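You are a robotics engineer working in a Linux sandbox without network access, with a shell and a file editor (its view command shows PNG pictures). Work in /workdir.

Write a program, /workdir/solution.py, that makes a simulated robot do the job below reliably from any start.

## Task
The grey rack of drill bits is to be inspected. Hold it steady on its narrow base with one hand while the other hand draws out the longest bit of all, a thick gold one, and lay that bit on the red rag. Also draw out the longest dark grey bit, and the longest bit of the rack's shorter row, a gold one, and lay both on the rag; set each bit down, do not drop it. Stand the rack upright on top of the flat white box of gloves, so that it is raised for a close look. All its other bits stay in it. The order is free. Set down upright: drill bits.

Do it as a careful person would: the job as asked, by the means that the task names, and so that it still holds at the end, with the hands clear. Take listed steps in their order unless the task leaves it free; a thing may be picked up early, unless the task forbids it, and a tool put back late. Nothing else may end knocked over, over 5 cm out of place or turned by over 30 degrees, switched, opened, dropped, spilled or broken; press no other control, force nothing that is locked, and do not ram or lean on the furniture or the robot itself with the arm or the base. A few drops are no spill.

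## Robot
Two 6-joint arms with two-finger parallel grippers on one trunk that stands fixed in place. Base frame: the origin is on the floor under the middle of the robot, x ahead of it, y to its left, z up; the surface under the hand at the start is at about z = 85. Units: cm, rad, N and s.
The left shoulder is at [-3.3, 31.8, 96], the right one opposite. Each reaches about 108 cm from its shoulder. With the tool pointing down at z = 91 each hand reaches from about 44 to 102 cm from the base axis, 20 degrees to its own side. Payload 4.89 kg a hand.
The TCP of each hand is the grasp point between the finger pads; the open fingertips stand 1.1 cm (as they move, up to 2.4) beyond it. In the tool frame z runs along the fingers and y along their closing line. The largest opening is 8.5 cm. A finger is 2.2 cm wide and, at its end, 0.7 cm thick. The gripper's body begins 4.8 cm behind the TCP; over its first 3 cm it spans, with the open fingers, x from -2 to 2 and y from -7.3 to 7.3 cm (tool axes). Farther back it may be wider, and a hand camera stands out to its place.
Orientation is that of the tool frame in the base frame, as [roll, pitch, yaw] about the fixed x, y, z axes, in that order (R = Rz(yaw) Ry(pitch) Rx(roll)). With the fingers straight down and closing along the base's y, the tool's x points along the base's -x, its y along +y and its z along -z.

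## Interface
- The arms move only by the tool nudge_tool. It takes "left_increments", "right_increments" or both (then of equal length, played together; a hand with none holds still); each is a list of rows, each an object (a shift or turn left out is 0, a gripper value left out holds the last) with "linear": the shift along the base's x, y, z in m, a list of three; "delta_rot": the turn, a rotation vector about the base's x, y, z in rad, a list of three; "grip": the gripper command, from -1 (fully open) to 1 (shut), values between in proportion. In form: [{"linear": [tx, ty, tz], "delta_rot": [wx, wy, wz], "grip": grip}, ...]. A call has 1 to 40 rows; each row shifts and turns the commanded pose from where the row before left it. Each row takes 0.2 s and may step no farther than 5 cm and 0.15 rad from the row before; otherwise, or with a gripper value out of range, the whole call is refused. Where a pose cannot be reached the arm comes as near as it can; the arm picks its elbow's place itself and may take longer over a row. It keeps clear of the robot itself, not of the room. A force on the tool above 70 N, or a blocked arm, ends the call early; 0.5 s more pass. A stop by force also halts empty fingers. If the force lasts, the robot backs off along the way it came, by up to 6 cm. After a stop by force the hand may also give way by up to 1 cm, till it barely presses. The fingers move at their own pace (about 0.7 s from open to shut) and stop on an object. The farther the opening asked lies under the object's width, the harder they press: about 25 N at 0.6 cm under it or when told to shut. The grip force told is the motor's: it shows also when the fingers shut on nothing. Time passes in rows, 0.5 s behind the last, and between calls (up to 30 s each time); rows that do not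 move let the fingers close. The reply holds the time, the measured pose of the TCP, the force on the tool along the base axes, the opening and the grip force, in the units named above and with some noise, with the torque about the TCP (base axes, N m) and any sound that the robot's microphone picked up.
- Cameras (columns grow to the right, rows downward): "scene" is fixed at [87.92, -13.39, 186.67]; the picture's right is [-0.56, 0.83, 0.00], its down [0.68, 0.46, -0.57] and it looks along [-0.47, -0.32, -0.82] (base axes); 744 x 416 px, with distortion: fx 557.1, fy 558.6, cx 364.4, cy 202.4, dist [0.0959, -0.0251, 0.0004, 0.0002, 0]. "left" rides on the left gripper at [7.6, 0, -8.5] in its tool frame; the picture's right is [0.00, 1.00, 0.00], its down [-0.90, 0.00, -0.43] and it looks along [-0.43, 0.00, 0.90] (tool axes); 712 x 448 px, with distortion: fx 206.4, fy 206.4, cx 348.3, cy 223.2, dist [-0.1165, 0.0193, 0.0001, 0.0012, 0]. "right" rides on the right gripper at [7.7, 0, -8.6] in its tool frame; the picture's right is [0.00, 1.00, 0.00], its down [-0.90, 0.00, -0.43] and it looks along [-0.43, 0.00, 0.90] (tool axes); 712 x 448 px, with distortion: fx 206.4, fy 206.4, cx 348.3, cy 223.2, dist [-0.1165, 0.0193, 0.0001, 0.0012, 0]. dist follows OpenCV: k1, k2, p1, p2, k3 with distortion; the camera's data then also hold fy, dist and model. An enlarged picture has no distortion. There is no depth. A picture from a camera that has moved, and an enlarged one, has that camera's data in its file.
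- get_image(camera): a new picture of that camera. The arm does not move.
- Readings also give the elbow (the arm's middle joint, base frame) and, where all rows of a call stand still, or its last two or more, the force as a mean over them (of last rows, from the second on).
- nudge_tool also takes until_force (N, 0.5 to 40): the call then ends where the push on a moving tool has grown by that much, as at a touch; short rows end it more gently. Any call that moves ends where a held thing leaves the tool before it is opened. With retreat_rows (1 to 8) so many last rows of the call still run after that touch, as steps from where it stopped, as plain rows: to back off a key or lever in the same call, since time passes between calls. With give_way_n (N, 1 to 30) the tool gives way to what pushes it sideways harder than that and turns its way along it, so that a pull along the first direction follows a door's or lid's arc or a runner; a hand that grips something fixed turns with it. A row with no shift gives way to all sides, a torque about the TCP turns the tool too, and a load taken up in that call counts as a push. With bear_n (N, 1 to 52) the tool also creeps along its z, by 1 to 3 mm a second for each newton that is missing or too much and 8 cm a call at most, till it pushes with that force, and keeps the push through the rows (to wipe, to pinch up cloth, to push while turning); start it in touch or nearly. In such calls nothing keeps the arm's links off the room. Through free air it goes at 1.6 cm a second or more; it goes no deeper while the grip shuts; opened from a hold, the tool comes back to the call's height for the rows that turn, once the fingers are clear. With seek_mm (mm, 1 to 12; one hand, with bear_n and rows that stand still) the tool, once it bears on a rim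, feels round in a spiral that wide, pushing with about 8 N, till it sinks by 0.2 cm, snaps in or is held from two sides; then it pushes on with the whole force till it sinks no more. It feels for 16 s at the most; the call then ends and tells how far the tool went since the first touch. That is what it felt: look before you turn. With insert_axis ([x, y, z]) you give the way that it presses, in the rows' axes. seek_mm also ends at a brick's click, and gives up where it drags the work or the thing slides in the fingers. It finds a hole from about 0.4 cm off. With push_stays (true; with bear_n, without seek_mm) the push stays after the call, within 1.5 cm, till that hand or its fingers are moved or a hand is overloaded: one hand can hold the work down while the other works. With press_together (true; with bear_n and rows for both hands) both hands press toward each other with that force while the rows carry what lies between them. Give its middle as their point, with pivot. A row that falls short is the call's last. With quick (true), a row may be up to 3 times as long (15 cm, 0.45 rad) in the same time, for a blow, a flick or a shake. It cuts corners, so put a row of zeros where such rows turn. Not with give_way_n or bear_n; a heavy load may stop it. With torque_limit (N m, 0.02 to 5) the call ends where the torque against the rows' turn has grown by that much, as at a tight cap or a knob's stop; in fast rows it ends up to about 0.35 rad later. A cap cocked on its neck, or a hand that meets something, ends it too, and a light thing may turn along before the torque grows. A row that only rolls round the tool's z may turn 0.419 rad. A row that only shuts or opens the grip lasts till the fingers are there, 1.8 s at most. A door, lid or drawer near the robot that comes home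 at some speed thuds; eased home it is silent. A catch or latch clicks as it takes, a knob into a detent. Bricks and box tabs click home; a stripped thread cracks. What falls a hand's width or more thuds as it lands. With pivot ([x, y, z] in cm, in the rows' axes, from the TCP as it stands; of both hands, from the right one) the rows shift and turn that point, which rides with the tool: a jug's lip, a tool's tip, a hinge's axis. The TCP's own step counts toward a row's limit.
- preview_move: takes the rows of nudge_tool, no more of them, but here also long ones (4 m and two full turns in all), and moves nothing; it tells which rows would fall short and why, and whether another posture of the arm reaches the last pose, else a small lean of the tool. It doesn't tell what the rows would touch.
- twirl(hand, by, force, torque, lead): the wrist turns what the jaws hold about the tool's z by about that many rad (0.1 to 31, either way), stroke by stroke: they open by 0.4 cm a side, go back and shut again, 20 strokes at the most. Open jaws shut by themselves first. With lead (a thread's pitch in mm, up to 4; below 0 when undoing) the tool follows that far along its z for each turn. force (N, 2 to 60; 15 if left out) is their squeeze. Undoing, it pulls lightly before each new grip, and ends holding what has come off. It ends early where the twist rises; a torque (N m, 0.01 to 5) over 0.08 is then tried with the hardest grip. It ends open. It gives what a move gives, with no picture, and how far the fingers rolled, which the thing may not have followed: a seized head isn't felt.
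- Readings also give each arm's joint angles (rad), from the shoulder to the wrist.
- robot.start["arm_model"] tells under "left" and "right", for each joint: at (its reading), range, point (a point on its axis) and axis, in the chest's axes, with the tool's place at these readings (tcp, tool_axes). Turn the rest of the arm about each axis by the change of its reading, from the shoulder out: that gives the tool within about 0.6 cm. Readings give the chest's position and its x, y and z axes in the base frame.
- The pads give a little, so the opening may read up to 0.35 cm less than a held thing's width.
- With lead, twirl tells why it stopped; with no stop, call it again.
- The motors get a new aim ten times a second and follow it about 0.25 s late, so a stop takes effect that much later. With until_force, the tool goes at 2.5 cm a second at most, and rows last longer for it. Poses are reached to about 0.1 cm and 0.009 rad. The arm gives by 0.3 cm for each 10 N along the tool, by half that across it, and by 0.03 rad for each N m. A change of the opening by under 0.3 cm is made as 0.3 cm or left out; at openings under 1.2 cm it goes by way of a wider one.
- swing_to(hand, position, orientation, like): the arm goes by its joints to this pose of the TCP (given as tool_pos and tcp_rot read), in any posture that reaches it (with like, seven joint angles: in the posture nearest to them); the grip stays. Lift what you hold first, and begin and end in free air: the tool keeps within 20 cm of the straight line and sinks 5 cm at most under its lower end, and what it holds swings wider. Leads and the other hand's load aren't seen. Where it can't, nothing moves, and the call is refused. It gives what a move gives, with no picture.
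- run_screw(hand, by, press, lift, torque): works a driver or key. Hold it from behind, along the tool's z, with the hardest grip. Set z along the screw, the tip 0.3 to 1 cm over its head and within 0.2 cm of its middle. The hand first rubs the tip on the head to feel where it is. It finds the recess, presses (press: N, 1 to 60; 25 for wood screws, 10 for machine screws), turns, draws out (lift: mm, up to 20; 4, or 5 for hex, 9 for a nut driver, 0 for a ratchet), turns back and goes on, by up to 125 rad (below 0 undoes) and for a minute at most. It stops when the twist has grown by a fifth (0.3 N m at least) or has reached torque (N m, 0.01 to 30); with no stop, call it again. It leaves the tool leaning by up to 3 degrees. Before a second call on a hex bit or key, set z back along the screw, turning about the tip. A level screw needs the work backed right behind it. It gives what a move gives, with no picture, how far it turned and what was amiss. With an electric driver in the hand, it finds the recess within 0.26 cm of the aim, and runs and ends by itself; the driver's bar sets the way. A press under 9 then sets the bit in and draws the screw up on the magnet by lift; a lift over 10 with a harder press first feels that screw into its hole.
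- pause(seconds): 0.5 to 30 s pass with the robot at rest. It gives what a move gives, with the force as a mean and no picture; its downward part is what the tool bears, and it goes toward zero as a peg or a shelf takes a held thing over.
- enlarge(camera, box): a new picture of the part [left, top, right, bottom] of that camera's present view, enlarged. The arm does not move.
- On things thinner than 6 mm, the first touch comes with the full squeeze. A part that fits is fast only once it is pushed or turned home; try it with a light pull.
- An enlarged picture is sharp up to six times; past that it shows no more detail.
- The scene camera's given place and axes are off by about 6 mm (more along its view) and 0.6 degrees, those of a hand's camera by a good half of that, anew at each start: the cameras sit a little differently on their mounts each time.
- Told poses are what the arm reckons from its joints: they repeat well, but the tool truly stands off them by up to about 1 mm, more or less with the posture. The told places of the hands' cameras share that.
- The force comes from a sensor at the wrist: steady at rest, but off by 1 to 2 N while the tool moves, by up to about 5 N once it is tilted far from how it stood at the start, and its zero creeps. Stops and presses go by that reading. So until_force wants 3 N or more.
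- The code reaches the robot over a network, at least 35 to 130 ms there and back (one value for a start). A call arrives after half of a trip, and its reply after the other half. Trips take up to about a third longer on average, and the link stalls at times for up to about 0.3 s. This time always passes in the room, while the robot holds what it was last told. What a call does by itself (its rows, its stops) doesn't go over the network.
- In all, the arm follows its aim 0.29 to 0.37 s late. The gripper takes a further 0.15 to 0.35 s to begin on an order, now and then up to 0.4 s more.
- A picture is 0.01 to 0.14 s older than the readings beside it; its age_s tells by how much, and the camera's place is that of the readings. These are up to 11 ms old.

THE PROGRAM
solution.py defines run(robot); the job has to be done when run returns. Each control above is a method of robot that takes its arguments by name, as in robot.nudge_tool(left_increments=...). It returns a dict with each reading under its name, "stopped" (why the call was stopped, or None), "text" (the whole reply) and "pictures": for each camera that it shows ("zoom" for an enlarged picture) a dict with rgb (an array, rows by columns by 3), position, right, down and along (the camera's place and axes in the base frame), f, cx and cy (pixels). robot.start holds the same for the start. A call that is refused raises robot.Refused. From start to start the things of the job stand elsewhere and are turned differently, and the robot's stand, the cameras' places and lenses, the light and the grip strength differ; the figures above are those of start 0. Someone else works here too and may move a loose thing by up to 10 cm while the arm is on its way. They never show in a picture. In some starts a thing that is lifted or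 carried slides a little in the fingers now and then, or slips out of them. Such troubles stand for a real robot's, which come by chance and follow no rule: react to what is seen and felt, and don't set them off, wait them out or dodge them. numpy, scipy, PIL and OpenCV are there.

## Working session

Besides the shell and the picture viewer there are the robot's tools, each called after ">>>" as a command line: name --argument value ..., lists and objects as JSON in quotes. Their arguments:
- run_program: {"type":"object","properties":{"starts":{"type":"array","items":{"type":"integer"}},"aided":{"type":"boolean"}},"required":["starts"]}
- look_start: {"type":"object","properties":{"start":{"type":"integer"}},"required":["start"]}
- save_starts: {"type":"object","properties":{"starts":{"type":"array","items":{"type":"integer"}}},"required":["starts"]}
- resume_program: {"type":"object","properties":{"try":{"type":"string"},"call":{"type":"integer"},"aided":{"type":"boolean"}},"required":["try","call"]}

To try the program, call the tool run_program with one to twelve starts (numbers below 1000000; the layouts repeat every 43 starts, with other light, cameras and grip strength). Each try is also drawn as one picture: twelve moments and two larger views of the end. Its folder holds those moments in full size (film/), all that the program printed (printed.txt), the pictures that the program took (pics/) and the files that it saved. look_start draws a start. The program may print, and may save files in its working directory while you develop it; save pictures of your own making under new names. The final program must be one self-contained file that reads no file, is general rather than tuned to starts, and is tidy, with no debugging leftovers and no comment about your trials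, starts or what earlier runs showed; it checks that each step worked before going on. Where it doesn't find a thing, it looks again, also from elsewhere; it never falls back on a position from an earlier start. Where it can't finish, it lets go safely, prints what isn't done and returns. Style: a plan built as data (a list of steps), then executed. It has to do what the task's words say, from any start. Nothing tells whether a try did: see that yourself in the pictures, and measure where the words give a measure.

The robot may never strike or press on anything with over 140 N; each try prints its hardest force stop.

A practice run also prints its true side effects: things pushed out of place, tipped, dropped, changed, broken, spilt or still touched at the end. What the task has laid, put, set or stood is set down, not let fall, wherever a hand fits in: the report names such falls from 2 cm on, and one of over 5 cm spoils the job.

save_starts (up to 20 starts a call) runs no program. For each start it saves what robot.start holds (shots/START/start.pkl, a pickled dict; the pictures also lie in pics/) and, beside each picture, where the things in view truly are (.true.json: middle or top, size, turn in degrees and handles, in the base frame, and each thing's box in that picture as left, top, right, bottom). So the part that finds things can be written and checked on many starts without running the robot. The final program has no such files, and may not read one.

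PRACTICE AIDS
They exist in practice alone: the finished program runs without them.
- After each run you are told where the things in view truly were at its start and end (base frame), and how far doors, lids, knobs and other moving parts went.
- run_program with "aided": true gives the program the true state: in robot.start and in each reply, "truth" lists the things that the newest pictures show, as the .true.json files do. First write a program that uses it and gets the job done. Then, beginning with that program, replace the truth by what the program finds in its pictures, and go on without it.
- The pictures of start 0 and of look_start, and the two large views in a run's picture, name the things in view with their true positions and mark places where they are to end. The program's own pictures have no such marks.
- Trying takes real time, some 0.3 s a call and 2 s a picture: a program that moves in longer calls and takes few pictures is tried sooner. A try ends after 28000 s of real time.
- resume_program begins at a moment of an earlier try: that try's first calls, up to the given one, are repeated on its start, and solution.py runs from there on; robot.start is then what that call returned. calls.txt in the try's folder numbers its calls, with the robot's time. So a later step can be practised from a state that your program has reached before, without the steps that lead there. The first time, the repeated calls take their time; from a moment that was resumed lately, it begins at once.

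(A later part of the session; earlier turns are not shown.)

>>> run_program --starts '[11,12,13,14,15,16,17,18,19,20]' --aided true

```text
start 11: the program ran to its end; ended at 223 s after 108 calls; force stops 0; side effects: none; picture: runs/012_start11/film.png
truly, at the start (base frame, cm): drill index middle [48.9, -38.8, 93.2], turned -105.0 degrees; 10 mm drill bit middle [49.7, -33.9, 95.7], turned -21.0 degrees; shop rag middle [43.3, -19.2, 85.1], its own corners [[34.4, -11.0, 85.1], [35.0, -27.7, 85.2], [51.7, -27.2, 85.1], [51.1, -10.5, 85.2]], 100% lying open; 9.5 mm drill bit middle [49.4, -35.2, 95.5], turned 16.0 degrees; 6.8 mm drill bit middle [47.7, -33.1, 93.6], turned -105.0 degrees; box of nitrile gloves middle [47.1, -92.9, 88.3], turned 78.0 degrees; 7 mm drill bit middle [47.0, -43.9, 94.4], turned -85.0 degrees; 7.2 mm drill bit middle [47.3, -42.7, 94.5], turned -122.0 degrees; 7.5 mm drill bit middle [47.6, -41.6, 94.6], turned -159.0 degrees; 8 mm drill bit middle [48.0, -40.4, 94.8], turned 164.0 degrees; 8.5 mm drill bit middle [48.3, -39.2, 95.1], turned 127.0 degrees; 8.7 mm drill bit middle [48.6, -37.9, 95.1], turned 90.0 degrees; 9 mm drill bit middle [49.0, -36.6, 95.3], turned 53.0 degrees; 4.5 mm drill bit middle [45.3, -41.9, 92.6], turned -132.0 degrees; 4 mm drill bit middle [44.8, -43.6, 92.4], turned -58.0 degrees; 4.2 mm drill bit middle [45.0, -42.8, 92.5], turned -95.0 degrees
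truly, at the end (base frame, cm): drill index middle [47.1, -93.0, 99.8], turned -102.0 degrees; 10 mm drill bit middle [43.5, -19.4, 85.6], turned 137.0 degrees; shop rag middle [43.3, -19.2, 85.1], its own corners [[34.4, -11.0, 85.1], [35.0, -27.7, 85.2], [51.8, -27.2, 85.1], [51.1, -10.5, 85.2]], 100% lying open; 9.5 mm drill bit middle [45.8, -21.9, 85.5], turned 137.0 degrees; 6.8 mm drill bit middle [40.9, -17.0, 85.4], turned -44.0 degrees; box of nitrile gloves middle [47.1, -92.9, 88.3], turned 78.0 degrees; insulating tape middle [62.0, 38.0, 85.9], turned -90.0 degrees; cover screw middle [58.7, -61.3, 85.4], turned 3.0 degrees; cover screw middle [59.9, -61.2, 85.4], turned 3.0 degrees; 6.4 mm drill bit middle [45.1, -89.5, 100.0], turned -28.0 degrees; 9 mm drill bit middle [47.1, -90.7, 101.8], turned 56.0 degrees; cover screw middle [61.1, -61.2, 85.4], turned 3.0 degrees; cover screw middle [62.3, -61.1, 85.4], turned 3.0 degrees; 6 mm drill bit middle [44.9, -90.5, 99.8], turned 9.0 degrees; 8.7 mm drill bit middle [46.8, -92.0, 101.7], turned 93.0 degrees; spares tray middle [64.0, -58.5, 85.7], turned -87.0 degrees
truly, parts that move: tester button slides from 0 (shut) to 3 (open) mm: -0 at the start, -0 to -0 on the way, -0 at the end; receiver switch slides from 0 (shut) to 10 (open) mm: 0 at the start, 0 to 0 on the way, 0 at the end
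Done.

start 12: the program ran to its end; ended at 226 s after 108 calls; force stops 0; side effects: none; picture: runs/012_start12/film.png
truly, at the start (base frame, cm): drill index middle [54.1, -34.1, 93.2], turned -97.0 degrees; 10 mm drill bit middle [54.2, -29.1, 95.7], turned -13.0 degrees; shop rag middle [48.3, -14.2, 85.1], its own corners [[39.4, -6.0, 85.1], [40.0, -22.7, 85.2], [56.7, -22.2, 85.1], [56.1, -5.5, 85.2]], 100% lying open; 9.5 mm drill bit middle [54.0, -30.5, 95.5], turned 24.0 degrees; 6.8 mm drill bit middle [52.0, -28.6, 93.6], turned -97.0 degrees; box of nitrile gloves middle [43.9, -69.3, 88.3], turned -19.0 degrees; 7 mm drill bit middle [52.9, -39.4, 94.4], turned -77.0 degrees; 7.2 mm drill bit middle [53.1, -38.2, 94.5], turned -114.0 degrees; 4 mm drill bit middle [50.7, -39.4, 92.4], turned -50.0 degrees; 7.5 mm drill bit middle [53.2, -37.0, 94.6], turned -151.0 degrees; 4.2 mm drill bit middle [50.8, -38.6, 92.5], turned -87.0 degrees; 4.5 mm drill bit middle [50.9, -37.7, 92.6], turned -124.0 degrees; 8 mm drill bit middle [53.4, -35.8, 94.8], turned 172.0 degrees; 4.8 mm drill bit middle [51.0, -36.8, 92.8], turned -161.0 degrees; 8.5 mm drill bit middle [53.5, -34.5, 95.1], turned 135.0 degrees; 5 mm drill bit middle [51.2, -35.9, 92.8], turned 162.0 degrees
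truly, at the end (base frame, cm): drill index middle [43.6, -69.5, 99.8], turned -20.0 degrees; 10 mm drill bit middle [47.9, -14.5, 85.6], turned 136.0 degrees; shop rag middle [48.3, -14.2, 85.1], its own corners [[39.4, -6.0, 85.1], [40.0, -22.7, 85.2], [56.7, -22.2, 85.1], [56.1, -5.5, 85.2]], 100% lying open; 9.5 mm drill bit middle [50.2, -16.9, 85.5], turned 137.0 degrees; 6.8 mm drill bit middle [45.3, -12.1, 85.4], turned -43.0 degrees; box of nitrile gloves middle [43.9, -69.3, 88.3], turned -19.0 degrees; 9 mm drill bit middle [41.3, -69.2, 101.9], turned 138.0 degrees; 8.7 mm drill bit middle [42.6, -69.7, 101.7], turned 175.0 degrees; 8.5 mm drill bit middle [43.9, -70.1, 101.7], turned -148.0 degrees; 8 mm drill bit middle [45.1, -70.6, 101.4], turned -111.0 degrees; 7.5 mm drill bit middle [46.2, -71.0, 101.2], turned -74.0 degrees; 7.2 mm drill bit middle [47.4, -71.4, 101.1], turned -37.0 degrees; 7 mm drill bit middle [48.5, -71.8, 101.0], turned 0.0 degrees; 6.4 mm drill bit middle [39.9, -71.1, 100.1], turned 54.0 degrees; 6 mm drill bit middle [40.9, -71.4, 99.9], turned 91.0 degrees; 5.5 mm drill bit middle [42.8, -72.1, 99.7], turned 165.0 degrees
Done.

start 13: the program ran to its end; ended at 233 s after 108 calls; force stops 0; side effects: none; picture: runs/012_start13/film.png
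truly, at the start (base frame, cm): drill index middle [39.8, -36.7, 93.2], turned 81.0 degrees; 10 mm drill bit middle [39.5, -41.7, 95.7], turned 165.0 degrees; shop rag middle [43.3, -14.2, 85.1], its own corners [[34.4, -6.0, 85.1], [35.0, -22.7, 85.2], [51.7, -22.2, 85.1], [51.1, -5.5, 85.2]], 100% lying open; 9.5 mm drill bit middle [39.7, -40.3, 95.5], turned -158.0 degrees; 6.8 mm drill bit middle [41.6, -42.2, 93.6], turned 81.0 degrees; box of nitrile gloves middle [44.7, -76.8, 88.3], turned -172.0 degrees; 9 mm drill bit middle [39.9, -38.9, 95.3], turned -121.0 degrees; 6.4 mm drill bit middle [42.0, -40.1, 93.5], turned 155.0 degrees; 8.7 mm drill bit middle [40.1, -37.6, 95.1], turned -84.0 degrees; 6 mm drill bit middle [42.2, -39.0, 93.3], turned -168.0 degrees; 5.8 mm drill bit middle [42.3, -38.0, 93.2], turned -131.0 degrees; 8.5 mm drill bit middle [40.4, -36.3, 95.1], turned -47.0 degrees; 5.5 mm drill bit middle [42.5, -37.0, 93.1], turned -94.0 degrees; 8 mm drill bit middle [40.6, -35.0, 94.8], turned -10.0 degrees; 5.2 mm drill bit middle [42.6, -36.0, 92.9], turned -57.0 degrees; 7.5 mm drill bit middle [40.8, -33.8, 94.6], turned 27.0 degrees
truly, at the end (base frame, cm): drill index middle [44.7, -76.9, 99.8], turned 8.0 degrees; 10 mm drill bit middle [43.8, -14.6, 85.6], turned 137.0 degrees; shop rag middle [43.3, -14.2, 85.1], its own corners [[34.4, -6.0, 85.1], [35.0, -22.7, 85.2], [51.7, -22.2, 85.1], [51.1, -5.5, 85.2]], 100% lying open; 9.5 mm drill bit middle [46.1, -17.0, 85.5], turned 136.0 degrees; 6.8 mm drill bit middle [41.2, -12.2, 85.4], turned -44.0 degrees; box of nitrile gloves middle [44.7, -76.8, 88.3], turned -172.0 degrees; 8.5 mm drill bit middle [45.2, -77.3, 101.6], turned -120.0 degrees; 8 mm drill bit middle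 [46.5, -77.1, 101.4], turned -83.0 degrees; 8.7 mm drill bit middle [43.9, -77.5, 101.7], turned -157.0 degrees; 7.5 mm drill bit middle [47.7, -76.9, 101.2], turned -46.0 degrees; 9 mm drill bit middle [42.6, -77.7, 101.8], turned 166.0 degrees; 7.2 mm drill bit middle [48.9, -76.7, 101.1], turned -9.0 degrees; 7 mm drill bit middle [50.0, -76.6, 101.0], turned 28.0 degrees; 5.5 mm drill bit middle [45.2, -79.5, 99.6], turned -167.0 degrees; 6.4 mm drill bit middle [42.1, -80.0, 100.0], turned 82.0 degrees; 4 mm drill bit middle [50.7, -78.7, 99.0], turned 54.0 degrees
truly, parts that move: receiver switch slides from 0 (shut) to 10 (open) mm: 0 at the start, 0 to 0 on the way, 0 at the end; tester button slides from 0 (shut) to 3 (open) mm: -0 at the start, -0 to -0 on the way, -0 at the end
Done.

start 14: the program ran to its end; ended at 265 s after 123 calls; force stops 0; side effects: none; picture: runs/012_start14/film.png
truly, at the start (base frame, cm): drill index middle [45.7, -39.9, 93.2], turned 103.0 degrees; 10 mm drill bit middle [47.3, -44.8, 95.7], turned -173.0 degrees; shop rag middle [48.3, -19.2, 85.1], its own corners [[39.4, -11.0, 85.1], [40.0, -27.7, 85.2], [56.7, -27.2, 85.1], [56.1, -10.5, 85.2]], 100% lying open; 9.5 mm drill bit middle [47.0, -43.4, 95.5], turned -136.0 degrees; 6.8 mm drill bit middle [49.5, -44.4, 93.6], turned 103.0 degrees; box of nitrile gloves middle [49.2, -63.9, 88.3], turned 90.0 degrees; 9 mm drill bit middle [46.7, -42.0, 95.3], turned -99.0 degrees; 8.7 mm drill bit middle [46.4, -40.7, 95.1], turned -62.0 degrees; 8.5 mm drill bit middle [46.1, -39.4, 95.1], turned -25.0 degrees; 8 mm drill bit middle [45.8, -38.2, 94.8], turned 12.0 degrees; 6.4 mm drill bit middle [49.0, -42.3, 93.5], turned 177.0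 degrees; 6 mm drill bit middle [48.8, -41.2, 93.3], turned -146.0 degrees; 7.5 mm drill bit middle [45.5, -37.0, 94.6], turned 49.0 degrees; 5.8 mm drill bit middle [48.5, -40.2, 93.2], turned -109.0 degrees; 7.2 mm drill bit middle [45.3, -35.8, 94.5], turned 86.0 degrees; 5.5 mm drill bit middle [48.3, -39.2, 93.1], turned -72.0 degrees
truly, at the end (base frame, cm): drill index middle [49.2, -63.9, 99.8], turned -90.0 degrees; 10 mm drill bit middle [48.0, -19.6, 85.6], turned 137.0 degrees; shop rag middle [48.3, -19.2, 85.1], its own corners [[39.4, -11.0, 85.1], [40.0, -27.7, 85.2], [56.7, -27.2, 85.1], [56.1, -10.5, 85.2]], 100% lying open; 9.5 mm drill bit middle [51.5, -21.8, 85.6], turned 133.0 degrees; 6.8 mm drill bit middle [46.7, -16.7, 85.4], turned -48.0 degrees; box of nitrile gloves middle [49.2, -63.9, 88.3], turned 90.0 degrees; 9 mm drill bit middle [48.8, -61.7, 101.8], turned 68.0 degrees; 8.7 mm drill bit middle [48.8, -63.0, 101.7], turned 105.0 degrees; 8.5 mm drill bit middle [48.8, -64.4, 101.6], turned 142.0 degrees; 6.4 mm drill bit middle [46.6, -60.9, 100.0], turned -16.0 degrees; 6 mm drill bit middle [46.6, -62.0, 99.8], turned 21.0 degrees; 8 mm drill bit middle [48.8, -65.6, 101.4], turned 179.0 degrees; 5.8 mm drill bit middle [46.6, -63.0, 99.8], turned 58.0 degrees; 7.5 mm drill bit middle [48.8, -66.9, 101.2], turned -144.0 degrees; 5.5 mm drill bit middle [46.6, -64.0, 99.6], turned 95.0 degrees; 5.2 mm drill bit middle [46.6, -65.0, 99.5], turned 132.0 degrees
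Trouble with 'bring the rack within reach of both hands': the rack is not where it was
Done.

start 15: the program ran to its end; ended at 230 s after 112 calls; force stops 0; side effects: none; picture: runs/012_start15/film.png
truly, at the start (base frame, cm): drill index middle [43.3, -55.8, 93.2], turned 26.0 degrees; 10 mm drill bit middle [39.0, -58.4, 95.7], turned 110.0 degrees; shop rag middle [43.3, -24.2, 85.1], its own corners [[34.4, -16.0, 85.1], [35.0, -32.7, 85.2], [51.7, -32.2, 85.1], [51.1, -15.5, 85.2]], 100% lying open; 9.5 mm drill bit middle [40.3, -57.8, 95.5], turned 147.0 degrees; 6.8 mm drill bit middle [39.8, -60.5, 93.6], turned 26.0 degrees; box of nitrile gloves middle [38.2, -88.6, 88.3], turned -71.0 degrees; 9 mm drill bit middle [41.5, -57.2, 95.3], turned -176.0 degrees; 8.7 mm drill bit middle [42.7, -56.6, 95.1], turned -139.0 degrees; 8.5 mm drill bit middle [43.9, -56.0, 95.1], turned -102.0 degrees; 8 mm drill bit middle [45.1, -55.4, 94.8], turned -65.0 degrees; 7.5 mm drill bit middle [46.2, -54.9, 94.6], turned -28.0 degrees; 7.2 mm drill bit middle [47.2, -54.3, 94.5], turned 9.0 degrees; 7 mm drill bit middle [48.3, -53.8, 94.4], turned 46.0 degrees; 6.4 mm drill bit middle [41.8, -59.5, 93.5], turned 100.0 degrees; 6 mm drill bit middle [42.8, -59.0, 93.3], turned 137.0 degrees; 5.8 mm drill bit middle [43.7, -58.5, 93.2], turned 174.0 degrees
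truly, at the end (base frame, cm): drill index middle [37.9, -88.7, 99.8], turned -71.0 degrees; 10 mm drill bit middle [43.1, -24.6, 85.6], turned 137.0 degrees; shop rag middle [43.3, -24.2, 85.1], its own corners [[34.4, -15.9, 85.1], [35.0, -32.7, 85.2], [51.7, -32.3, 85.1], [51.2, -15.6, 85.2]], 100% lying open; 9.5 mm drill bit middle [45.7, -27.0, 85.5], turned 137.0 degrees; 6.8 mm drill bit middle [40.7, -22.1, 85.4], turned -43.0 degrees; box of nitrile gloves middle [38.2, -88.6, 88.3], turned -71.0 degrees; 9 mm drill bit middle [36.7, -86.8, 101.9], turned 87.0 degrees; 8.7 mm drill bit middle [37.1, -88.0, 101.7], turned 124.0 degrees; 6.4 mm drill bit middle [34.3, -86.8, 100.1], turned 3.0 degrees; insulating tape middle [62.0, 33.0, 85.9], turned -90.0 degrees; 8.5 mm drill bit middle [37.6, -89.3, 101.7], turned 161.0 degrees; 6 mm drill bit middle [34.7, -87.8, 99.9], turned 40.0 degrees; pliers middle [63.2, 45.3, 85.8], turned 10.0 degrees; cover screw middle [58.7, -66.3, 85.4], turned 3.0 degrees; 8 mm drill bit middle [38.0, -90.5, 101.4], turned -162.0 degrees; 5.8 mm drill bit middle [35.0, -88.7, 99.8], turned 77.0 degrees
truly, parts that move: receiver switch slides from 0 (shut) to 10 (open) mm: 0 at the start, 0 to 0 on the way, 0 at the end
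Done.

start 16: the program ran to its end; ended at 217 s after 108 calls; force stops 0; side effects: none; picture: runs/012_start16/film.png
truly, at the start (base frame, cm): drill index middle [48.4, -43.5, 93.2], turned -157.0 degrees; 10 mm drill bit middle [52.8, -41.1, 95.7], turned -73.0 degrees; shop rag middle [48.3, -19.2, 85.1], its own corners [[39.4, -11.0, 85.1], [40.0, -27.7, 85.2], [56.7, -27.2, 85.1], [56.1, -10.5, 85.2]], 100% lying open; 9.5 mm drill bit middle [51.5, -41.6, 95.5], turned -36.0 degrees; 6.8 mm drill bit middle [52.1, -39.0, 93.6], turned -157.0 degrees; box of nitrile gloves middle [49.1, -85.8, 88.3], turned -97.0 degrees; 8.5 mm drill bit middle [47.8, -43.2, 95.1], turned 75.0 degrees; 8 mm drill bit middle [46.6, -43.7, 94.8], turned 112.0 degrees; 7.5 mm drill bit middle [45.4, -44.2, 94.6], turned 149.0 degrees; 7.2 mm drill bit middle [44.3, -44.7, 94.5], turned -174.0 degrees; 8.7 mm drill bit middle [49.0, -42.7, 95.1], turned 38.0 degrees; 7 mm drill bit middle [43.3, -45.1, 94.4], turned -137.0 degrees; 9 mm drill bit middle [50.2, -42.2, 95.3], turned 1.0 degrees; 5 mm drill bit middle [45.4, -41.8, 92.8], turned 102.0 degrees; 4.8 mm drill bit middle [44.5, -42.2, 92.8], turned 139.0 degrees; 5.2 mm drill bit middle [46.3, -41.4, 92.9], turned 65.0 degrees
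truly, at the end (base frame, cm): drill index middle [48.9, -85.8, 99.8], turned -96.0 degrees; 10 mm drill bit middle [48.0, -19.9, 85.6], turned 137.0 degrees; shop rag middle [48.3, -19.2, 85.1], its own corners [[39.4, -11.0, 85.1], [40.0, -27.7, 85.2], [56.7, -27.3, 85.1], [56.1, -10.6, 85.2]], 100% lying open; 9.5 mm drill bit middle [50.6, -22.0, 85.5], turned 135.0 degrees; 6.8 mm drill bit middle [45.8, -17.3, 85.4], turned -44.0 degrees; box of nitrile gloves middle [49.1, -85.8, 88.3], turned -97.0 degrees; 9 mm drill bit middle [48.6, -83.5, 101.9], turned 62.0 degrees; 6.4 mm drill bit middle [46.5, -82.5, 100.1], turned -23.0 degrees; 8.7 mm drill bit middle [48.5, -84.9, 101.7], turned 99.0 degrees; 6 mm drill bit middle [46.4, -83.6, 99.9], turned 15.0 degrees; 5.8 mm drill bit middle [46.3, -84.6, 99.8], turned 52.0 degrees; 8.5 mm drill bit middle [48.3, -86.2, 101.7], turned 136.0 degrees; 5.5 mm drill bit middle [46.2, -85.6, 99.7], turned 89.0 degrees; 8 mm drill bit middle [48.2, -87.5, 101.4], turned 173.0 degrees; 5.2 mm drill bit middle [46.1, -86.6, 99.5], turned 126.0 degrees; 7.5 mm drill bit middle [48.1, -88.7, 101.2], turned -150.0 degrees
truly, parts that move: receiver switch slides from 0 (shut) to 10 (open) mm: 0 at the start, 0 to 0 on the way, 0 at the end; tester button slides from 0 (shut) to 3 (open) mm: -0 at the start, -0 to -0 on the way, -0 at the end; servo arm turns from -50 (shut) to 50 (open) degrees: -0 at the start, -0 to -0 on the way, -0 at the end
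Done.

start 17: the program ran to its end; ended at 237 s after 110 calls; force stops 0; side effects: none; picture: runs/012_start17/film.png
truly, at the start (base frame, cm): drill index middle [49.5, -57.5, 93.2], turned 99.0 degrees; 10 mm drill bit middle [50.8, -62.4, 95.7], turned -177.0 degrees; shop rag middle [48.3, -14.2, 85.1], its own corners [[39.4, -6.0, 85.1], [40.0, -22.7, 85.2], [56.7, -22.2, 85.1], [56.1, -5.5, 85.2]], 100% lying open; 9.5 mm drill bit middle [50.5, -61.0, 95.5], turned -140.0 degrees; 6.8 mm drill bit middle [53.0, -62.3, 93.6], turned 99.0 degrees; box of nitrile gloves middle [50.8, -85.8, 88.3], turned 7.0 degrees; 9 mm drill bit middle [50.3, -59.7, 95.3], turned -103.0 degrees; 8.7 mm drill bit middle [50.1, -58.3, 95.1], turned -66.0 degrees; 8.5 mm drill bit middle [49.9, -57.0, 95.1], turned -29.0 degrees; 8 mm drill bit middle [49.7, -55.8, 94.8], turned 8.0 degrees; 7.5 mm drill bit middle [49.5, -54.5, 94.6], turned 45.0 degrees; 7.2 mm drill bit middle [49.3, -53.4, 94.5], turned 82.0 degrees; 7 mm drill bit middle [49.2, -52.2, 94.4], turned 119.0 degrees; 6.4 mm drill bit middle [52.6, -60.1, 93.5], turned 173.0 degrees; 5.8 mm drill bit middle [52.3, -58.0, 93.2], turned -113.0 degrees; 6 mm drill bit middle [52.5, -59.0, 93.3], turned -150.0 degrees
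truly, at the end (base frame, cm): drill index middle [50.8, -85.9, 99.8], turned 6.0 degrees; 10 mm drill bit middle [48.0, -14.2, 85.6], turned 136.0 degrees; shop rag middle [48.3, -14.2, 85.1], its own corners [[39.4, -6.0, 85.1], [40.0, -22.7, 85.2], [56.7, -22.2, 85.1], [56.1, -5.5, 85.2]], 100% lying open; 9.5 mm drill bit middle [51.2, -17.1, 85.5], turned 132.0 degrees; 6.8 mm drill bit middle [46.6, -11.9, 85.4], turned -48.0 degrees; box of nitrile gloves middle [50.8, -85.8, 88.3], turned 7.0 degrees; 9 mm drill bit middle [48.6, -86.6, 101.9], turned 164.0 degrees; 8.7 mm drill bit middle [50.0, -86.5, 101.7], turned -159.0 degrees; 8.5 mm drill bit middle [51.3, -86.4, 101.7], turned -122.0 degrees; 8 mm drill bit middle [52.5, -86.2, 101.4], turned -85.0 degrees; 7.5 mm drill bit middle [53.8, -86.1, 101.2], turned -48.0 degrees; 7 mm drill bit middle [56.1, -85.8, 101.0], turned 26.0 degrees; 6.4 mm drill bit middle [48.1, -88.9, 100.1], turned 80.0 degrees; 4.2 mm drill bit middle [55.9, -88.1, 99.1], turned 16.0 degrees; cover screw middle [63.7, -56.3, 85.4], turned 3.0 degrees; 4 mm drill bit middle [56.7, -88.0, 99.0], turned 53.0 degrees
truly, parts that move: receiver switch slides from 0 (shut) to 10 (open) mm: 0 at the start, 0 to 0 on the way, 0 at the end; servo arm turns from -50 (shut) to 50 (open) degrees: -0 at the start, -0 to -0 on the way, -0 at the end; tester button slides from 0 (shut) to 3 (open) mm: -0 at the start, -0 to -0 on the way, -0 at the end
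Done.

start 18: the program ran to its end; ended at 219 s after 108 calls; force stops 0; side effects: none; picture: runs/012_start18/film.png
truly, at the start (base frame, cm): drill index middle [57.6, -41.8, 93.2], turned -83.0 degrees; 10 mm drill bit middle [56.4, -36.9, 95.7], turned 1.0 degrees; shop rag middle [48.3, -19.2, 85.1], its own corners [[39.4, -11.0, 85.1], [40.0, -27.7, 85.2], [56.7, -27.2, 85.1], [56.1, -10.5, 85.2]], 100% lying open; 9.5 mm drill bit middle [56.6, -38.3, 95.5], turned 38.0 degrees; 6.8 mm drill bit middle [54.2, -37.0, 93.6], turned -83.0 degrees; box of nitrile gloves middle [43.2, -80.8, 88.3], turned 54.0 degrees; 7 mm drill bit middle [57.8, -47.1, 94.4], turned -63.0 degrees; 7.2 mm drill bit middle [57.6, -46.0, 94.5], turned -100.0 degrees; 7.5 mm drill bit middle [57.5, -44.8, 94.6], turned -137.0 degrees; 8 mm drill bit middle [57.3, -43.6, 94.8], turned -174.0 degrees; 8.5 mm drill bit middle [57.2, -42.3, 95.1], turned 149.0 degrees; 4.5 mm drill bit middle [55.4, -46.0, 92.6], turned -110.0 degrees; 4.8 mm drill bit middle [55.3, -45.1, 92.8], turned -147.0 degrees; 5 mm drill bit middle [55.2, -44.2, 92.8], turned 176.0 degrees; 8.7 mm drill bit middle [57.0, -41.0, 95.1], turned 112.0 degrees; 5.2 mm drill bit middle [55.1, -43.2, 92.9], turned 139.0 degrees
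truly, at the end (base frame, cm): drill index middle [43.5, -80.8, 99.8], turned -126.0 degrees; 10 mm drill bit middle [48.3, -18.9, 85.6], turned 137.0 degrees; shop rag middle [48.3, -19.2, 85.1], its own corners [[39.4, -11.0, 85.1], [40.0, -27.7, 85.2], [56.7, -27.2, 85.1], [56.1, -10.5, 85.2]], 100% lying open; 9.5 mm drill bit middle [50.8, -21.1, 85.5], turned 136.0 degrees; 6.8 mm drill bit middle [45.9, -16.3, 85.4], turned -43.0 degrees; box of nitrile gloves middle [43.2, -80.8, 88.3], turned 54.0 degrees; 9 mm drill bit middle [44.4, -78.7, 101.8], turned 32.0 degrees; 6.4 mm drill bit middle [43.1, -76.8, 100.0], turned -52.0 degrees; 6 mm drill bit middle [42.5, -77.7, 99.8], turned -15.0 degrees; 8.7 mm drill bit middle [43.6, -79.8, 101.7], turned 69.0 degrees; 5.8 mm drill bit middle [41.9, -78.5, 99.7], turned 22.0 degrees; 8.5 mm drill bit middle [42.9, -80.9, 101.6], turned 106.0 degrees; 5.5 mm drill bit middle [41.3, -79.3, 99.6], turned 59.0 degrees; 8 mm drill bit middle [42.1, -81.9, 101.4], turned 143.0 degrees; 5.2 mm drill bit middle [40.7, -80.1, 99.5], turned 96.0 degrees; 5 mm drill bit middle [40.1, -80.9, 99.4], turned 133.0 degrees
truly, parts that move: receiver switch slides from 0 (shut) to 10 (open) mm: 0 at the start, 0 to 0 on the way, 0 at the end
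Done.

start 19: the program ran to its end; ended at 221 s after 108 calls; force stops 0; side effects: none; picture: runs/012_start19/film.png
truly, at the start (base frame, cm): drill index middle [41.5, -52.9, 93.2], turned 23.0 degrees; 10 mm drill bit middle [37.1, -55.4, 95.7], turned 107.0 degrees; shop rag middle [43.3, -24.2, 85.1], its own corners [[34.4, -16.0, 85.1], [35.0, -32.7, 85.2], [51.7, -32.2, 85.1], [51.1, -15.5, 85.2]], 100% lying open; 9.5 mm drill bit middle [38.4, -54.8, 95.5], turned 144.0 degrees; 6.8 mm drill bit middle [37.8, -57.4, 93.6], turned 23.0 degrees; box of nitrile gloves middle [43.4, -73.7, 88.3], turned 172.0 degrees; 9 mm drill bit middle [39.7, -54.3, 95.3], turned -179.0 degrees; 8.7 mm drill bit middle [40.9, -53.7, 95.1], turned -142.0 degrees; 8.5 mm drill bit middle [42.1, -53.2, 95.1], turned -105.0 degrees; 8 mm drill bit middle [43.3, -52.7, 94.8], turned -68.0 degrees; 7.5 mm drill bit middle [44.4, -52.2, 94.6], turned -31.0 degrees; 7.2 mm drill bit middle [45.5, -51.8, 94.5], turned 6.0 degrees; 7 mm drill bit middle [46.6, -51.3, 94.4], turned 43.0 degrees; 6.4 mm drill bit middle [39.8, -56.6, 93.5], turned 97.0 degrees; 6 mm drill bit middle [40.8, -56.2, 93.3], turned 134.0 degrees; 5.8 mm drill bit middle [41.8, -55.8, 93.2], turned 171.0 degrees
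truly, at the end (base frame, cm): drill index middle [43.1, -73.8, 99.8], turned -9.0 degrees; 10 mm drill bit middle [43.4, -24.8, 85.6], turned 136.0 degrees; shop rag middle [43.3, -24.2, 85.1], its own corners [[34.4, -16.0, 85.1], [35.0, -32.7, 85.2], [51.7, -32.2, 85.1], [51.1, -15.5, 85.2]], 100% lying open; 9.5 mm drill bit middle [45.6, -27.0, 85.5], turned 134.0 degrees; 6.8 mm drill bit middle [40.8, -22.4, 85.4], turned -45.0 degrees; box of nitrile gloves middle [43.4, -73.7, 88.3], turned 172.0 degrees; 9 mm drill bit middle [40.9, -74.0, 101.8], turned 149.0 degrees; 8.7 mm drill bit middle [42.2, -74.2, 101.7], turned -174.0 degrees; 8.5 mm drill bit middle [43.5, -74.4, 101.6], turned -137.0 degrees; 8 mm drill bit middle [44.8, -74.6, 101.4], turned -100.0 degrees; 7.5 mm drill bit middle [46.0, -74.7, 101.2], turned -63.0 degrees; 7.2 mm drill bit middle [47.2, -74.9, 101.0], turned -25.0 degrees; 7 mm drill bit middle [48.3, -75.1, 101.0], turned 11.0 degrees; 6.4 mm drill bit middle [39.8, -76.0, 100.0], turned 66.0 degrees; 6 mm drill bit middle [40.8, -76.2, 99.8], turned 102.0 degrees; 5.8 mm drill bit middle [41.9, -76.3, 99.7], turned 139.0 degrees
Done.

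start 20: the program ran to its end; ended at 217 s after 108 calls; force stops 0; side effects: none; picture: runs/012_start20/film.png
truly, at the start (base frame, cm): drill index middle [53.7, -34.7, 93.2], turned -68.0 degrees; 10 mm drill bit middle [51.3, -30.2, 95.7], turned 16.0 degrees; shop rag middle [48.3, -14.2, 85.1], its own corners [[39.4, -6.0, 85.1], [40.0, -22.7, 85.2], [56.7, -22.2, 85.1], [56.1, -5.5, 85.2]], 100% lying open; 9.5 mm drill bit middle [51.9, -31.6, 95.5], turned 53.0 degrees; 6.8 mm drill bit middle [49.2, -30.9, 93.6], turned -68.0 degrees; box of nitrile gloves middle [48.5, -70.0, 88.3], turned 103.0 degrees; 7 mm drill bit middle [55.2, -39.9, 94.4], turned -48.0 degrees; 7.2 mm drill bit middle [54.8, -38.8, 94.5], turned -85.0 degrees; 7.5 mm drill bit middle [54.3, -37.7, 94.6], turned -122.0 degrees; 8 mm drill bit middle [53.9, -36.5, 94.8], turned -159.0 degrees; 4 mm drill bit middle [53.3, -41.0, 92.4], turned -21.0 degrees; 8.5 mm drill bit middle [53.4, -35.3, 95.1], turned 164.0 degrees; 4.2 mm drill bit middle [53.0, -40.2, 92.5], turned -58.0 degrees; 4.5 mm drill bit middle [52.6, -39.4, 92.6], turned -95.0 degrees; 4.8 mm drill bit middle [52.3, -38.5, 92.8], turned -132.0 degrees; 8.7 mm drill bit middle [52.9, -34.1, 95.1], turned 127.0 degrees
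truly, at the end (base frame, cm): drill index middle [48.7, -69.9, 99.8], turned -77.0 degrees; 10 mm drill bit middle [48.3, -14.1, 85.6], turned 137.0 degrees; shop rag middle [48.3, -14.2, 85.1], its own corners [[39.4, -6.0, 85.1], [40.0, -22.7, 85.2], [56.7, -22.2, 85.1], [56.1, -5.5, 85.2]], 100% lying open; 9.5 mm drill bit middle [50.8, -16.4, 85.5], turned 136.0 degrees; 6.8 mm drill bit middle [46.0, -11.7, 85.4], turned -44.0 degrees; box of nitrile gloves middle [48.5, -70.0, 88.3], turned 103.0 degrees; 9 mm drill bit middle [47.8, -67.9, 101.8], turned 81.0 degrees; 8.7 mm drill bit middle [48.1, -69.2, 101.7], turned 118.0 degrees; 6.4 mm drill bit middle [45.5, -67.6, 100.0], turned -3.0 degrees; 8.5 mm drill bit middle [48.4, -70.5, 101.6], turned 155.0 degrees; 6 mm drill bit middle [45.7, -68.6, 99.8], turned 34.0 degrees; 8 mm drill bit middle [48.7, -71.7, 101.4], turned -168.0 degrees; 5.8 mm drill bit middle [45.9, -69.7, 99.8], turned 71.0 degrees; 5.5 mm drill bit middle [46.2, -70.6, 99.6], turned 108.0 degrees; 7.5 mm drill bit middle [48.9, -72.9, 101.2], turned -131.0 degrees; 5.2 mm drill bit middle [46.4, -71.6, 99.5], turned 145.0 degrees
Done.
```

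```bash
cd /workdir/dev && wc -l p*.py dev_tail.py && cat p1_head.py
```

```text
  273 p1_head.py
  262 p2_see.py
  103 p3_motion.py
  382 p4_job.py
   62 dev_tail.py
 1082 total
"""Draw three bits from the drill rack, lay them on the rag, stand the rack on the glove box.

Lengths are in cm and angles in degrees. A tool pose is [x, y, z, azimuth, dip]: the jaws
close on a level line, and the fingers point toward the azimuth, dip below level. Past a dip
of 90 they point back the other way, with the hand's camera underneath.
"""
from collections import namedtuple
from dataclasses import dataclass, replace
from itertools import product

import cv2
import numpy as np
from scipy.optimize import least_squares
from scipy.spatial.transform import Rotation

BENCH = 85.0
HOLDER, DRAWER = "right", "left"
WORK_AREA = (36.0, 60.0, -95.0, 30.0)
SEARCH_AREA = (15.0, 85.0, -125.0, 25.0)
WOOD_TONE = np.array([0.2, -0.31, 3.76])

# The rack's frame: origin under its middle, x along the rows from the long bits to the
# short ones, y from the short row toward the lid.
RACK_SIZE = (13.6, 8.2, 17.6)
LID_GRIP, LID_THICK = np.array([-0.4, 3.35, 15.8]), 1.5
RACK_WEIGHT = 9.5
BOX_SIZE = (21.5, 12.2, 6.6)
RAG_SIZE = (17.0, 17.0, 0.2)

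Bit = namedtuple("Bit", "name x y foot top thick grip_z dip lane")
LONGEST = Bit("longest bit", -5.04, -0.49, 3.8, 17.6, 1.0, 15.9, 168.0, 0.0)
DARK = Bit("longest dark grey bit", -3.6, -0.49, 3.8, 17.2, 0.95, 15.7, 168.0, -3.4)
SHORT_ROW = Bit("longest bit of the short row", -5.2, -2.7, 3.1, 14.1, 0.68, 12.4, 160.0, 3.4)
BITS = (LONGEST, DARK, SHORT_ROW)
HOLE_DEPTH = 4.8
OVERREACH = 0.62
STAND_OFF = 6.5
CARRY_HEIGHT = 1.6

FULL_OPENING = 8.5
CAMERA_PLACE = np.array([7.65, 0.0, -8.55])
CAMERA_TILT = 25.6


class Trouble(Exception):
    """A step did not work out."""


# ---------------------------------------------------------------- geometry

def wrap(angle, period=360.0):
    return (angle + period / 2) % period - period / 2


def heading(angle):
    return np.array([np.cos(np.radians(angle)), np.sin(np.radians(angle)), 0.0])


def turn_z(angle):
    return np.column_stack([heading(angle), heading(angle + 90), [0.0, 0.0, 1.0]])


def tool_axes(pose):
    """The tool's x, y, z as columns, for one pose or an array of them."""
    azimuth, dip = np.radians(pose[..., 3]), np.radians(pose[..., 4])
    ca, sa, cd, sd = np.cos(azimuth), np.sin(azimuth), np.cos(dip), np.sin(dip)
    x = np.stack([ca * sd, sa * sd, cd], -1)
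    z = np.stack([ca * cd, sa * cd, -sd], -1)
    return np.stack([x, np.cross(z, x), z], -1)


def shifted(pose, shift):
    return np.r_[pose[:3] + shift, pose[3:]]


def raised(pose, by):
    return shifted(pose, [0.0, 0.0, by])


def backed(pose, by):
    return shifted(pose, -by * tool_axes(pose)[:, 2])


def fingertip(opening):
    """How far the fingertips stand beyond the TCP at this opening."""
    return np.sqrt(5.75 ** 2 - (opening / 2 - 0.57) ** 2) - 3.33


def sample(waypoints, step=1.5, turn=5.0):
    """Poses along straight lines through the waypoints."""
    poses = [np.array(waypoints[:1])]
    for a, b in zip(waypoints, waypoints[1:]):
        count = int(max(np.linalg.norm(b[:3] - a[:3]) / step, np.abs(b[3:] - a[3:]).max() / turn)) + 1
        poses.append(np.linspace(a, b, count + 1)[1:])
    return np.vstack(poses)


@dataclass(frozen=True)
class Thing:
    """An upright block: the middle of its foot, its turn and its size."""
    x: float
    y: float
    z: float
    yaw: float
    size: tuple

    @property
    def foot(self):
        return np.array([self.x, self.y, self.z])

    def world(self, points):
        return np.asarray(points, float) @ turn_z(self.yaw).T + self.foot

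    def local(self, points):
        return (np.asarray(points, float) - self.foot) @ turn_z(self.yaw)

    def distance(self, points):
        half = np.array(self.size) / 2
        beyond = np.abs(self.local(points) - [0, 0, half[2]]) - half
        return np.linalg.norm(np.maximum(beyond, 0), axis=-1) + np.minimum(beyond.max(-1), 0)

    def outline(self, margin=0.0, count=8):
        """Points round the foot."""
        a, b = self.size[0] / 2 + margin, self.size[1] / 2 + margin
        corners = np.array([[a, b, 0], [-a, b, 0], [-a, -b, 0], [a, -b, 0]])
        sides = np.linspace(corners, np.roll(corners, -1, 0), count, endpoint=False)
        return self.world(sides.reshape(-1, 3))

    def corners(self):
        return np.vstack([self.outline(count=3), self.outline(count=3) + [0, 0, self.size[2]]])

    def gap(self, other):
        """The level distance between two things."""
        return replace(other, z=self.z - other.size[2] / 2).distance(self.outline()).min()


# ---------------------------------------------------------------- the arms

def hand_spheres(opening):
    """Spheres (x, y, z, radius) in the tool frame that cover the gripper and the wrist."""
    tip, side = fingertip(opening), opening / 2
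    spheres = [(0, 0, -6.6, 2.0), (-4.0, 0, -9.9, 2.2), (8.0, 0, -9.6, 2.0), (5.0, 0, -11.3, 1.0)]
    spheres += [(0, 0, z, 3.9) for z in (-12.5, -15.0, -17.5, -20.0, -23.0, -26.0)]
    for s in (-1, 1):
        spheres += [(x, s * (side + 0.6), tip - back, 0.7) for x in (-0.45, 0.45) for back in (0.6, 1.8, 3.0)]
        spheres += [(0, s * (side + 1.6), tip - 5.0, 1.5), (0, s * (side / 2 + 3.7), tip - 7.2, 1.7),
                    (0, s * 5.6, tip - 9.2, 1.5), (0, s * 2.4, -8.0, 2.0)]
    return np.array(spheres)


class Arm:
    """The posture of one arm, elbow up and wrist unflipped, for given tool poses."""

    def __init__(self, start, hand):
        model = start["arm_model"][hand]
        joints = [0, 1, 3, 4, 5, 6]
        point, axis = np.array(model["point"])[joints], np.array(model["axis"])[joints]
        self.limits = np.array(model["range"])[joints]
        self.mirror = np.array([1.0, 1.0 if hand == "right" else -1.0, 1.0])
        self.base = (point[0] + start["chest position"]) * self.mirror
        across = axis[1] * self.mirror[1]
        self.offsets = (point[1:5] - point[0]) @ across
        self.upper, self.fore = np.linalg.norm(np.cross(np.diff(point[1:4], axis=0), across), axis=1)
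        self.link = abs((point[5] - point[4]) @ axis[4])
        self.tool = abs((np.array(model["tcp"]) - point[4]) @ axis[5])

    def solve(self, poses):
        """Each pose's distance from the joints' limits (rad; negative if out of reach), and the links' spheres."""
        axes = tool_axes(poses)
        x, z = axes[..., 0] * self.mirror, axes[..., 2] * self.mirror
        up = np.array([0.0, 0.0, 1.0])
        wrist = poses[:, :3] * self.mirror - self.tool * z - self.base
        radius = np.hypot(wrist[:, 0], wrist[:, 1])
        pan = np.arctan2(wrist[:, 1], wrist[:, 0]) - np.arcsin(np.minimum(self.offsets[3] / radius, 1))
        out = np.stack([np.cos(pan), np.sin(pan), 0 * pan], -1)
        across = np.cross(up, out)
        link = np.cross(z, across)
        link /= np.linalg.norm(link, axis=1, keepdims=True)
        bend = wrist - self.link * link
        ahead, above = (bend * out).sum(1), bend[:, 2]
        cosine = (ahead ** 2 + above ** 2 - self.upper ** 2 - self.fore ** 2) / (2 * self.upper * self.fore)
        elbow = np.arccos(np.clip(cosine, -1, 1))
        lift = np.arctan2(ahead, above) - np.arctan2(self.fore * np.sin(elbow), self.upper + self.fore * np.cos(elbow))
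        pitch = lift + elbow + np.arctan2(link[:, 2], (link * out).sum(1))
        side = np.arccos((z * across).sum(1))
        roll = np.arctan2((np.cross(x, link) * z).sum(1), -(link * x).sum(1))
        level_roll = pan + np.radians(180 - poses[:, 3]) * self.mirror[1]
        roll = level_roll + wrap(roll - level_roll, 2 * np.pi)
        angles = np.stack([pan, lift, elbow, pitch, side, roll], -1)
        slack = np.minimum(angles - self.limits[:, 0], self.limits[:, 1] - angles).min(1)
        slack = np.minimum.reduce([slack, np.sin(side) - 0.3, elbow - 0.3, (radius - self.offsets[3] - 6) / 20])

        joint = self.upper * (np.sin(lift)[:, None] * out + np.cos(lift)[:, None] * up)
        shoulder, inner = self.offsets[0] * across, self.offsets[1] * across
        end = bend + (self.offsets[2] - self.offsets[3]) * across
        parts = [(0 * joint - 10 * up, 0 * joint, 2, 7.5), (shoulder, joint + shoulder, 6, 6.5),
                 (joint + inner, end, 8, 5.0), (end, bend, 3, 4.8), (bend - 2 * link, wrist, 3, 4.3)]
        centres = np.concatenate([np.linspace(a, b, count, axis=1) for a, b, count, _ in parts], 1)
        radii = np.concatenate([[size] * count for _, _, count, size in parts])
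        return slack, (centres + self.base) * self.mirror, radii

    def body(self, poses, opening, load=None):
        """Slack, sphere centres and radii of the arm, the hand and what it holds."""
        slack, centres, radii = self.solve(poses)
        hand = hand_spheres(opening) if load is None else np.vstack([hand_spheres(opening), load])
        placed = poses[:, None, :3] + np.einsum("nij,kj->nki", tool_axes(poses), hand[:, :3])
        return slack, np.concatenate([centres, placed], 1), np.r_[radii, hand[:, 3]]

    def clearance(self, poses, opening, things=(), other=None, load=None):
        """The least room along the poses: to the joints' limits, the bench, its own shoulder, each thing, the other arm."""
        slack, centres, radii = self.body(poses, opening, load)
        heights = centres[..., 2] - BENCH - radii
        hand = heights[:, 22:].min()
        gaps = [15 * (slack.min() - 0.08), heights[:, 8:22].min() - 1.2, hand if hand < -0.8 else 99.0,
                sphere_gap(centres[:, 19:], radii[19:], centres[:, :8], radii[:8])]
        gaps += [(thing.distance(centres) - radii).min() for thing in things]
        return np.array(gaps + [sphere_gap(centres, radii, *other) if other else 99.0])


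def sphere_gap(centres, radii, others, other_radii):
    apart = np.linalg.norm(centres[:, :, None] - others[:, None], axis=-1)
    return (apart - radii[:, None] - other_radii).min()


# ---------------------------------------------------------------- where the hands go

def lid_pose(rack, azimuth):
    """Pinching the lid from above, in the posture nearest to that azimuth."""
    return np.r_[rack.world(LID_GRIP), azimuth + wrap(rack.yaw - azimuth, 180), 90.0]


def base_pose(rack, y=0.03, z=3.2):
    """Clamping the base at the end with the short bits."""
    return np.r_[rack.world([5.0, y, z]), (rack.yaw + 180) % 360, 33.0]


def base_way(rack):
    """The base is nearly as wide as the jaws: they come in above it, then down with one finger along the lid."""
    above = base_pose(rack, 0.22, 6.8)
    return [backed(above, STAND_OFF), above, base_pose(rack, -0.14, 6.7), base_pose(rack, -0.14), base_pose(rack)]


def bit_pose(rack, bit):
    """Holding a bit near its point with the fingertips, from the end of its row."""
    pose = np.r_[rack.world([bit.x, bit.y, bit.grip_z]), (rack.yaw + 186) % 360, bit.dip]
    return backed(pose, fingertip(bit.thick) - OVERREACH)


def lay_pose(rag, bit, azimuth):
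    """Holding that bit level on its own lane of the rag, shank toward the azimuth."""
    middle = rag.foot + bit.lane * heading(azimuth - 90) + [0, 0, RAG_SIZE[2] + 0.8]
    held = middle - (bit.grip_z - (bit.foot + bit.top) / 2) * heading(azimuth)
    return backed(np.r_[held, azimuth, bit.dip - 90], fingertip(bit.thick) - OVERREACH)


def rack_spheres(rack, pose):
    """Spheres in the tool frame that cover the lower half of a rack held at this pose."""
    centres = rack.world(list(product((-5.2, -1.7, 1.7, 5.2), (-2.5, 2.5), (2.0, 5.5, 9.0))))
    return np.c_[(centres - pose[:3]) @ tool_axes(pose), np.full(len(centres), 2.0)]


def bit_spheres(bit):
    """Spheres in the tool frame that cover a held bit."""
    pose = bit_pose(Thing(0, 0, 0, 0, RACK_SIZE), bit)
    centres = np.linspace([bit.x, bit.y, bit.foot + 0.5], [bit.x, bit.y, bit.top - 0.5], 10)
    return np.c_[(centres - pose[:3]) @ tool_axes(pose), np.full(len(centres), 0.6)]


def view_pose(target, azimuth, slope, distance):
    """The camera looks at the target from that azimuth, slope below level, with the fingers out of the way."""
    pose = np.array([0.0, 0.0, 0.0, azimuth, 180 - slope - (CAMERA_TILT - 20)])
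    camera = target + distance * (np.cos(np.radians(slope)) * heading(azimuth) + [0, 0, np.sin(np.radians(slope))])
    return shifted(pose, camera - tool_axes(pose) @ CAMERA_PLACE)
```

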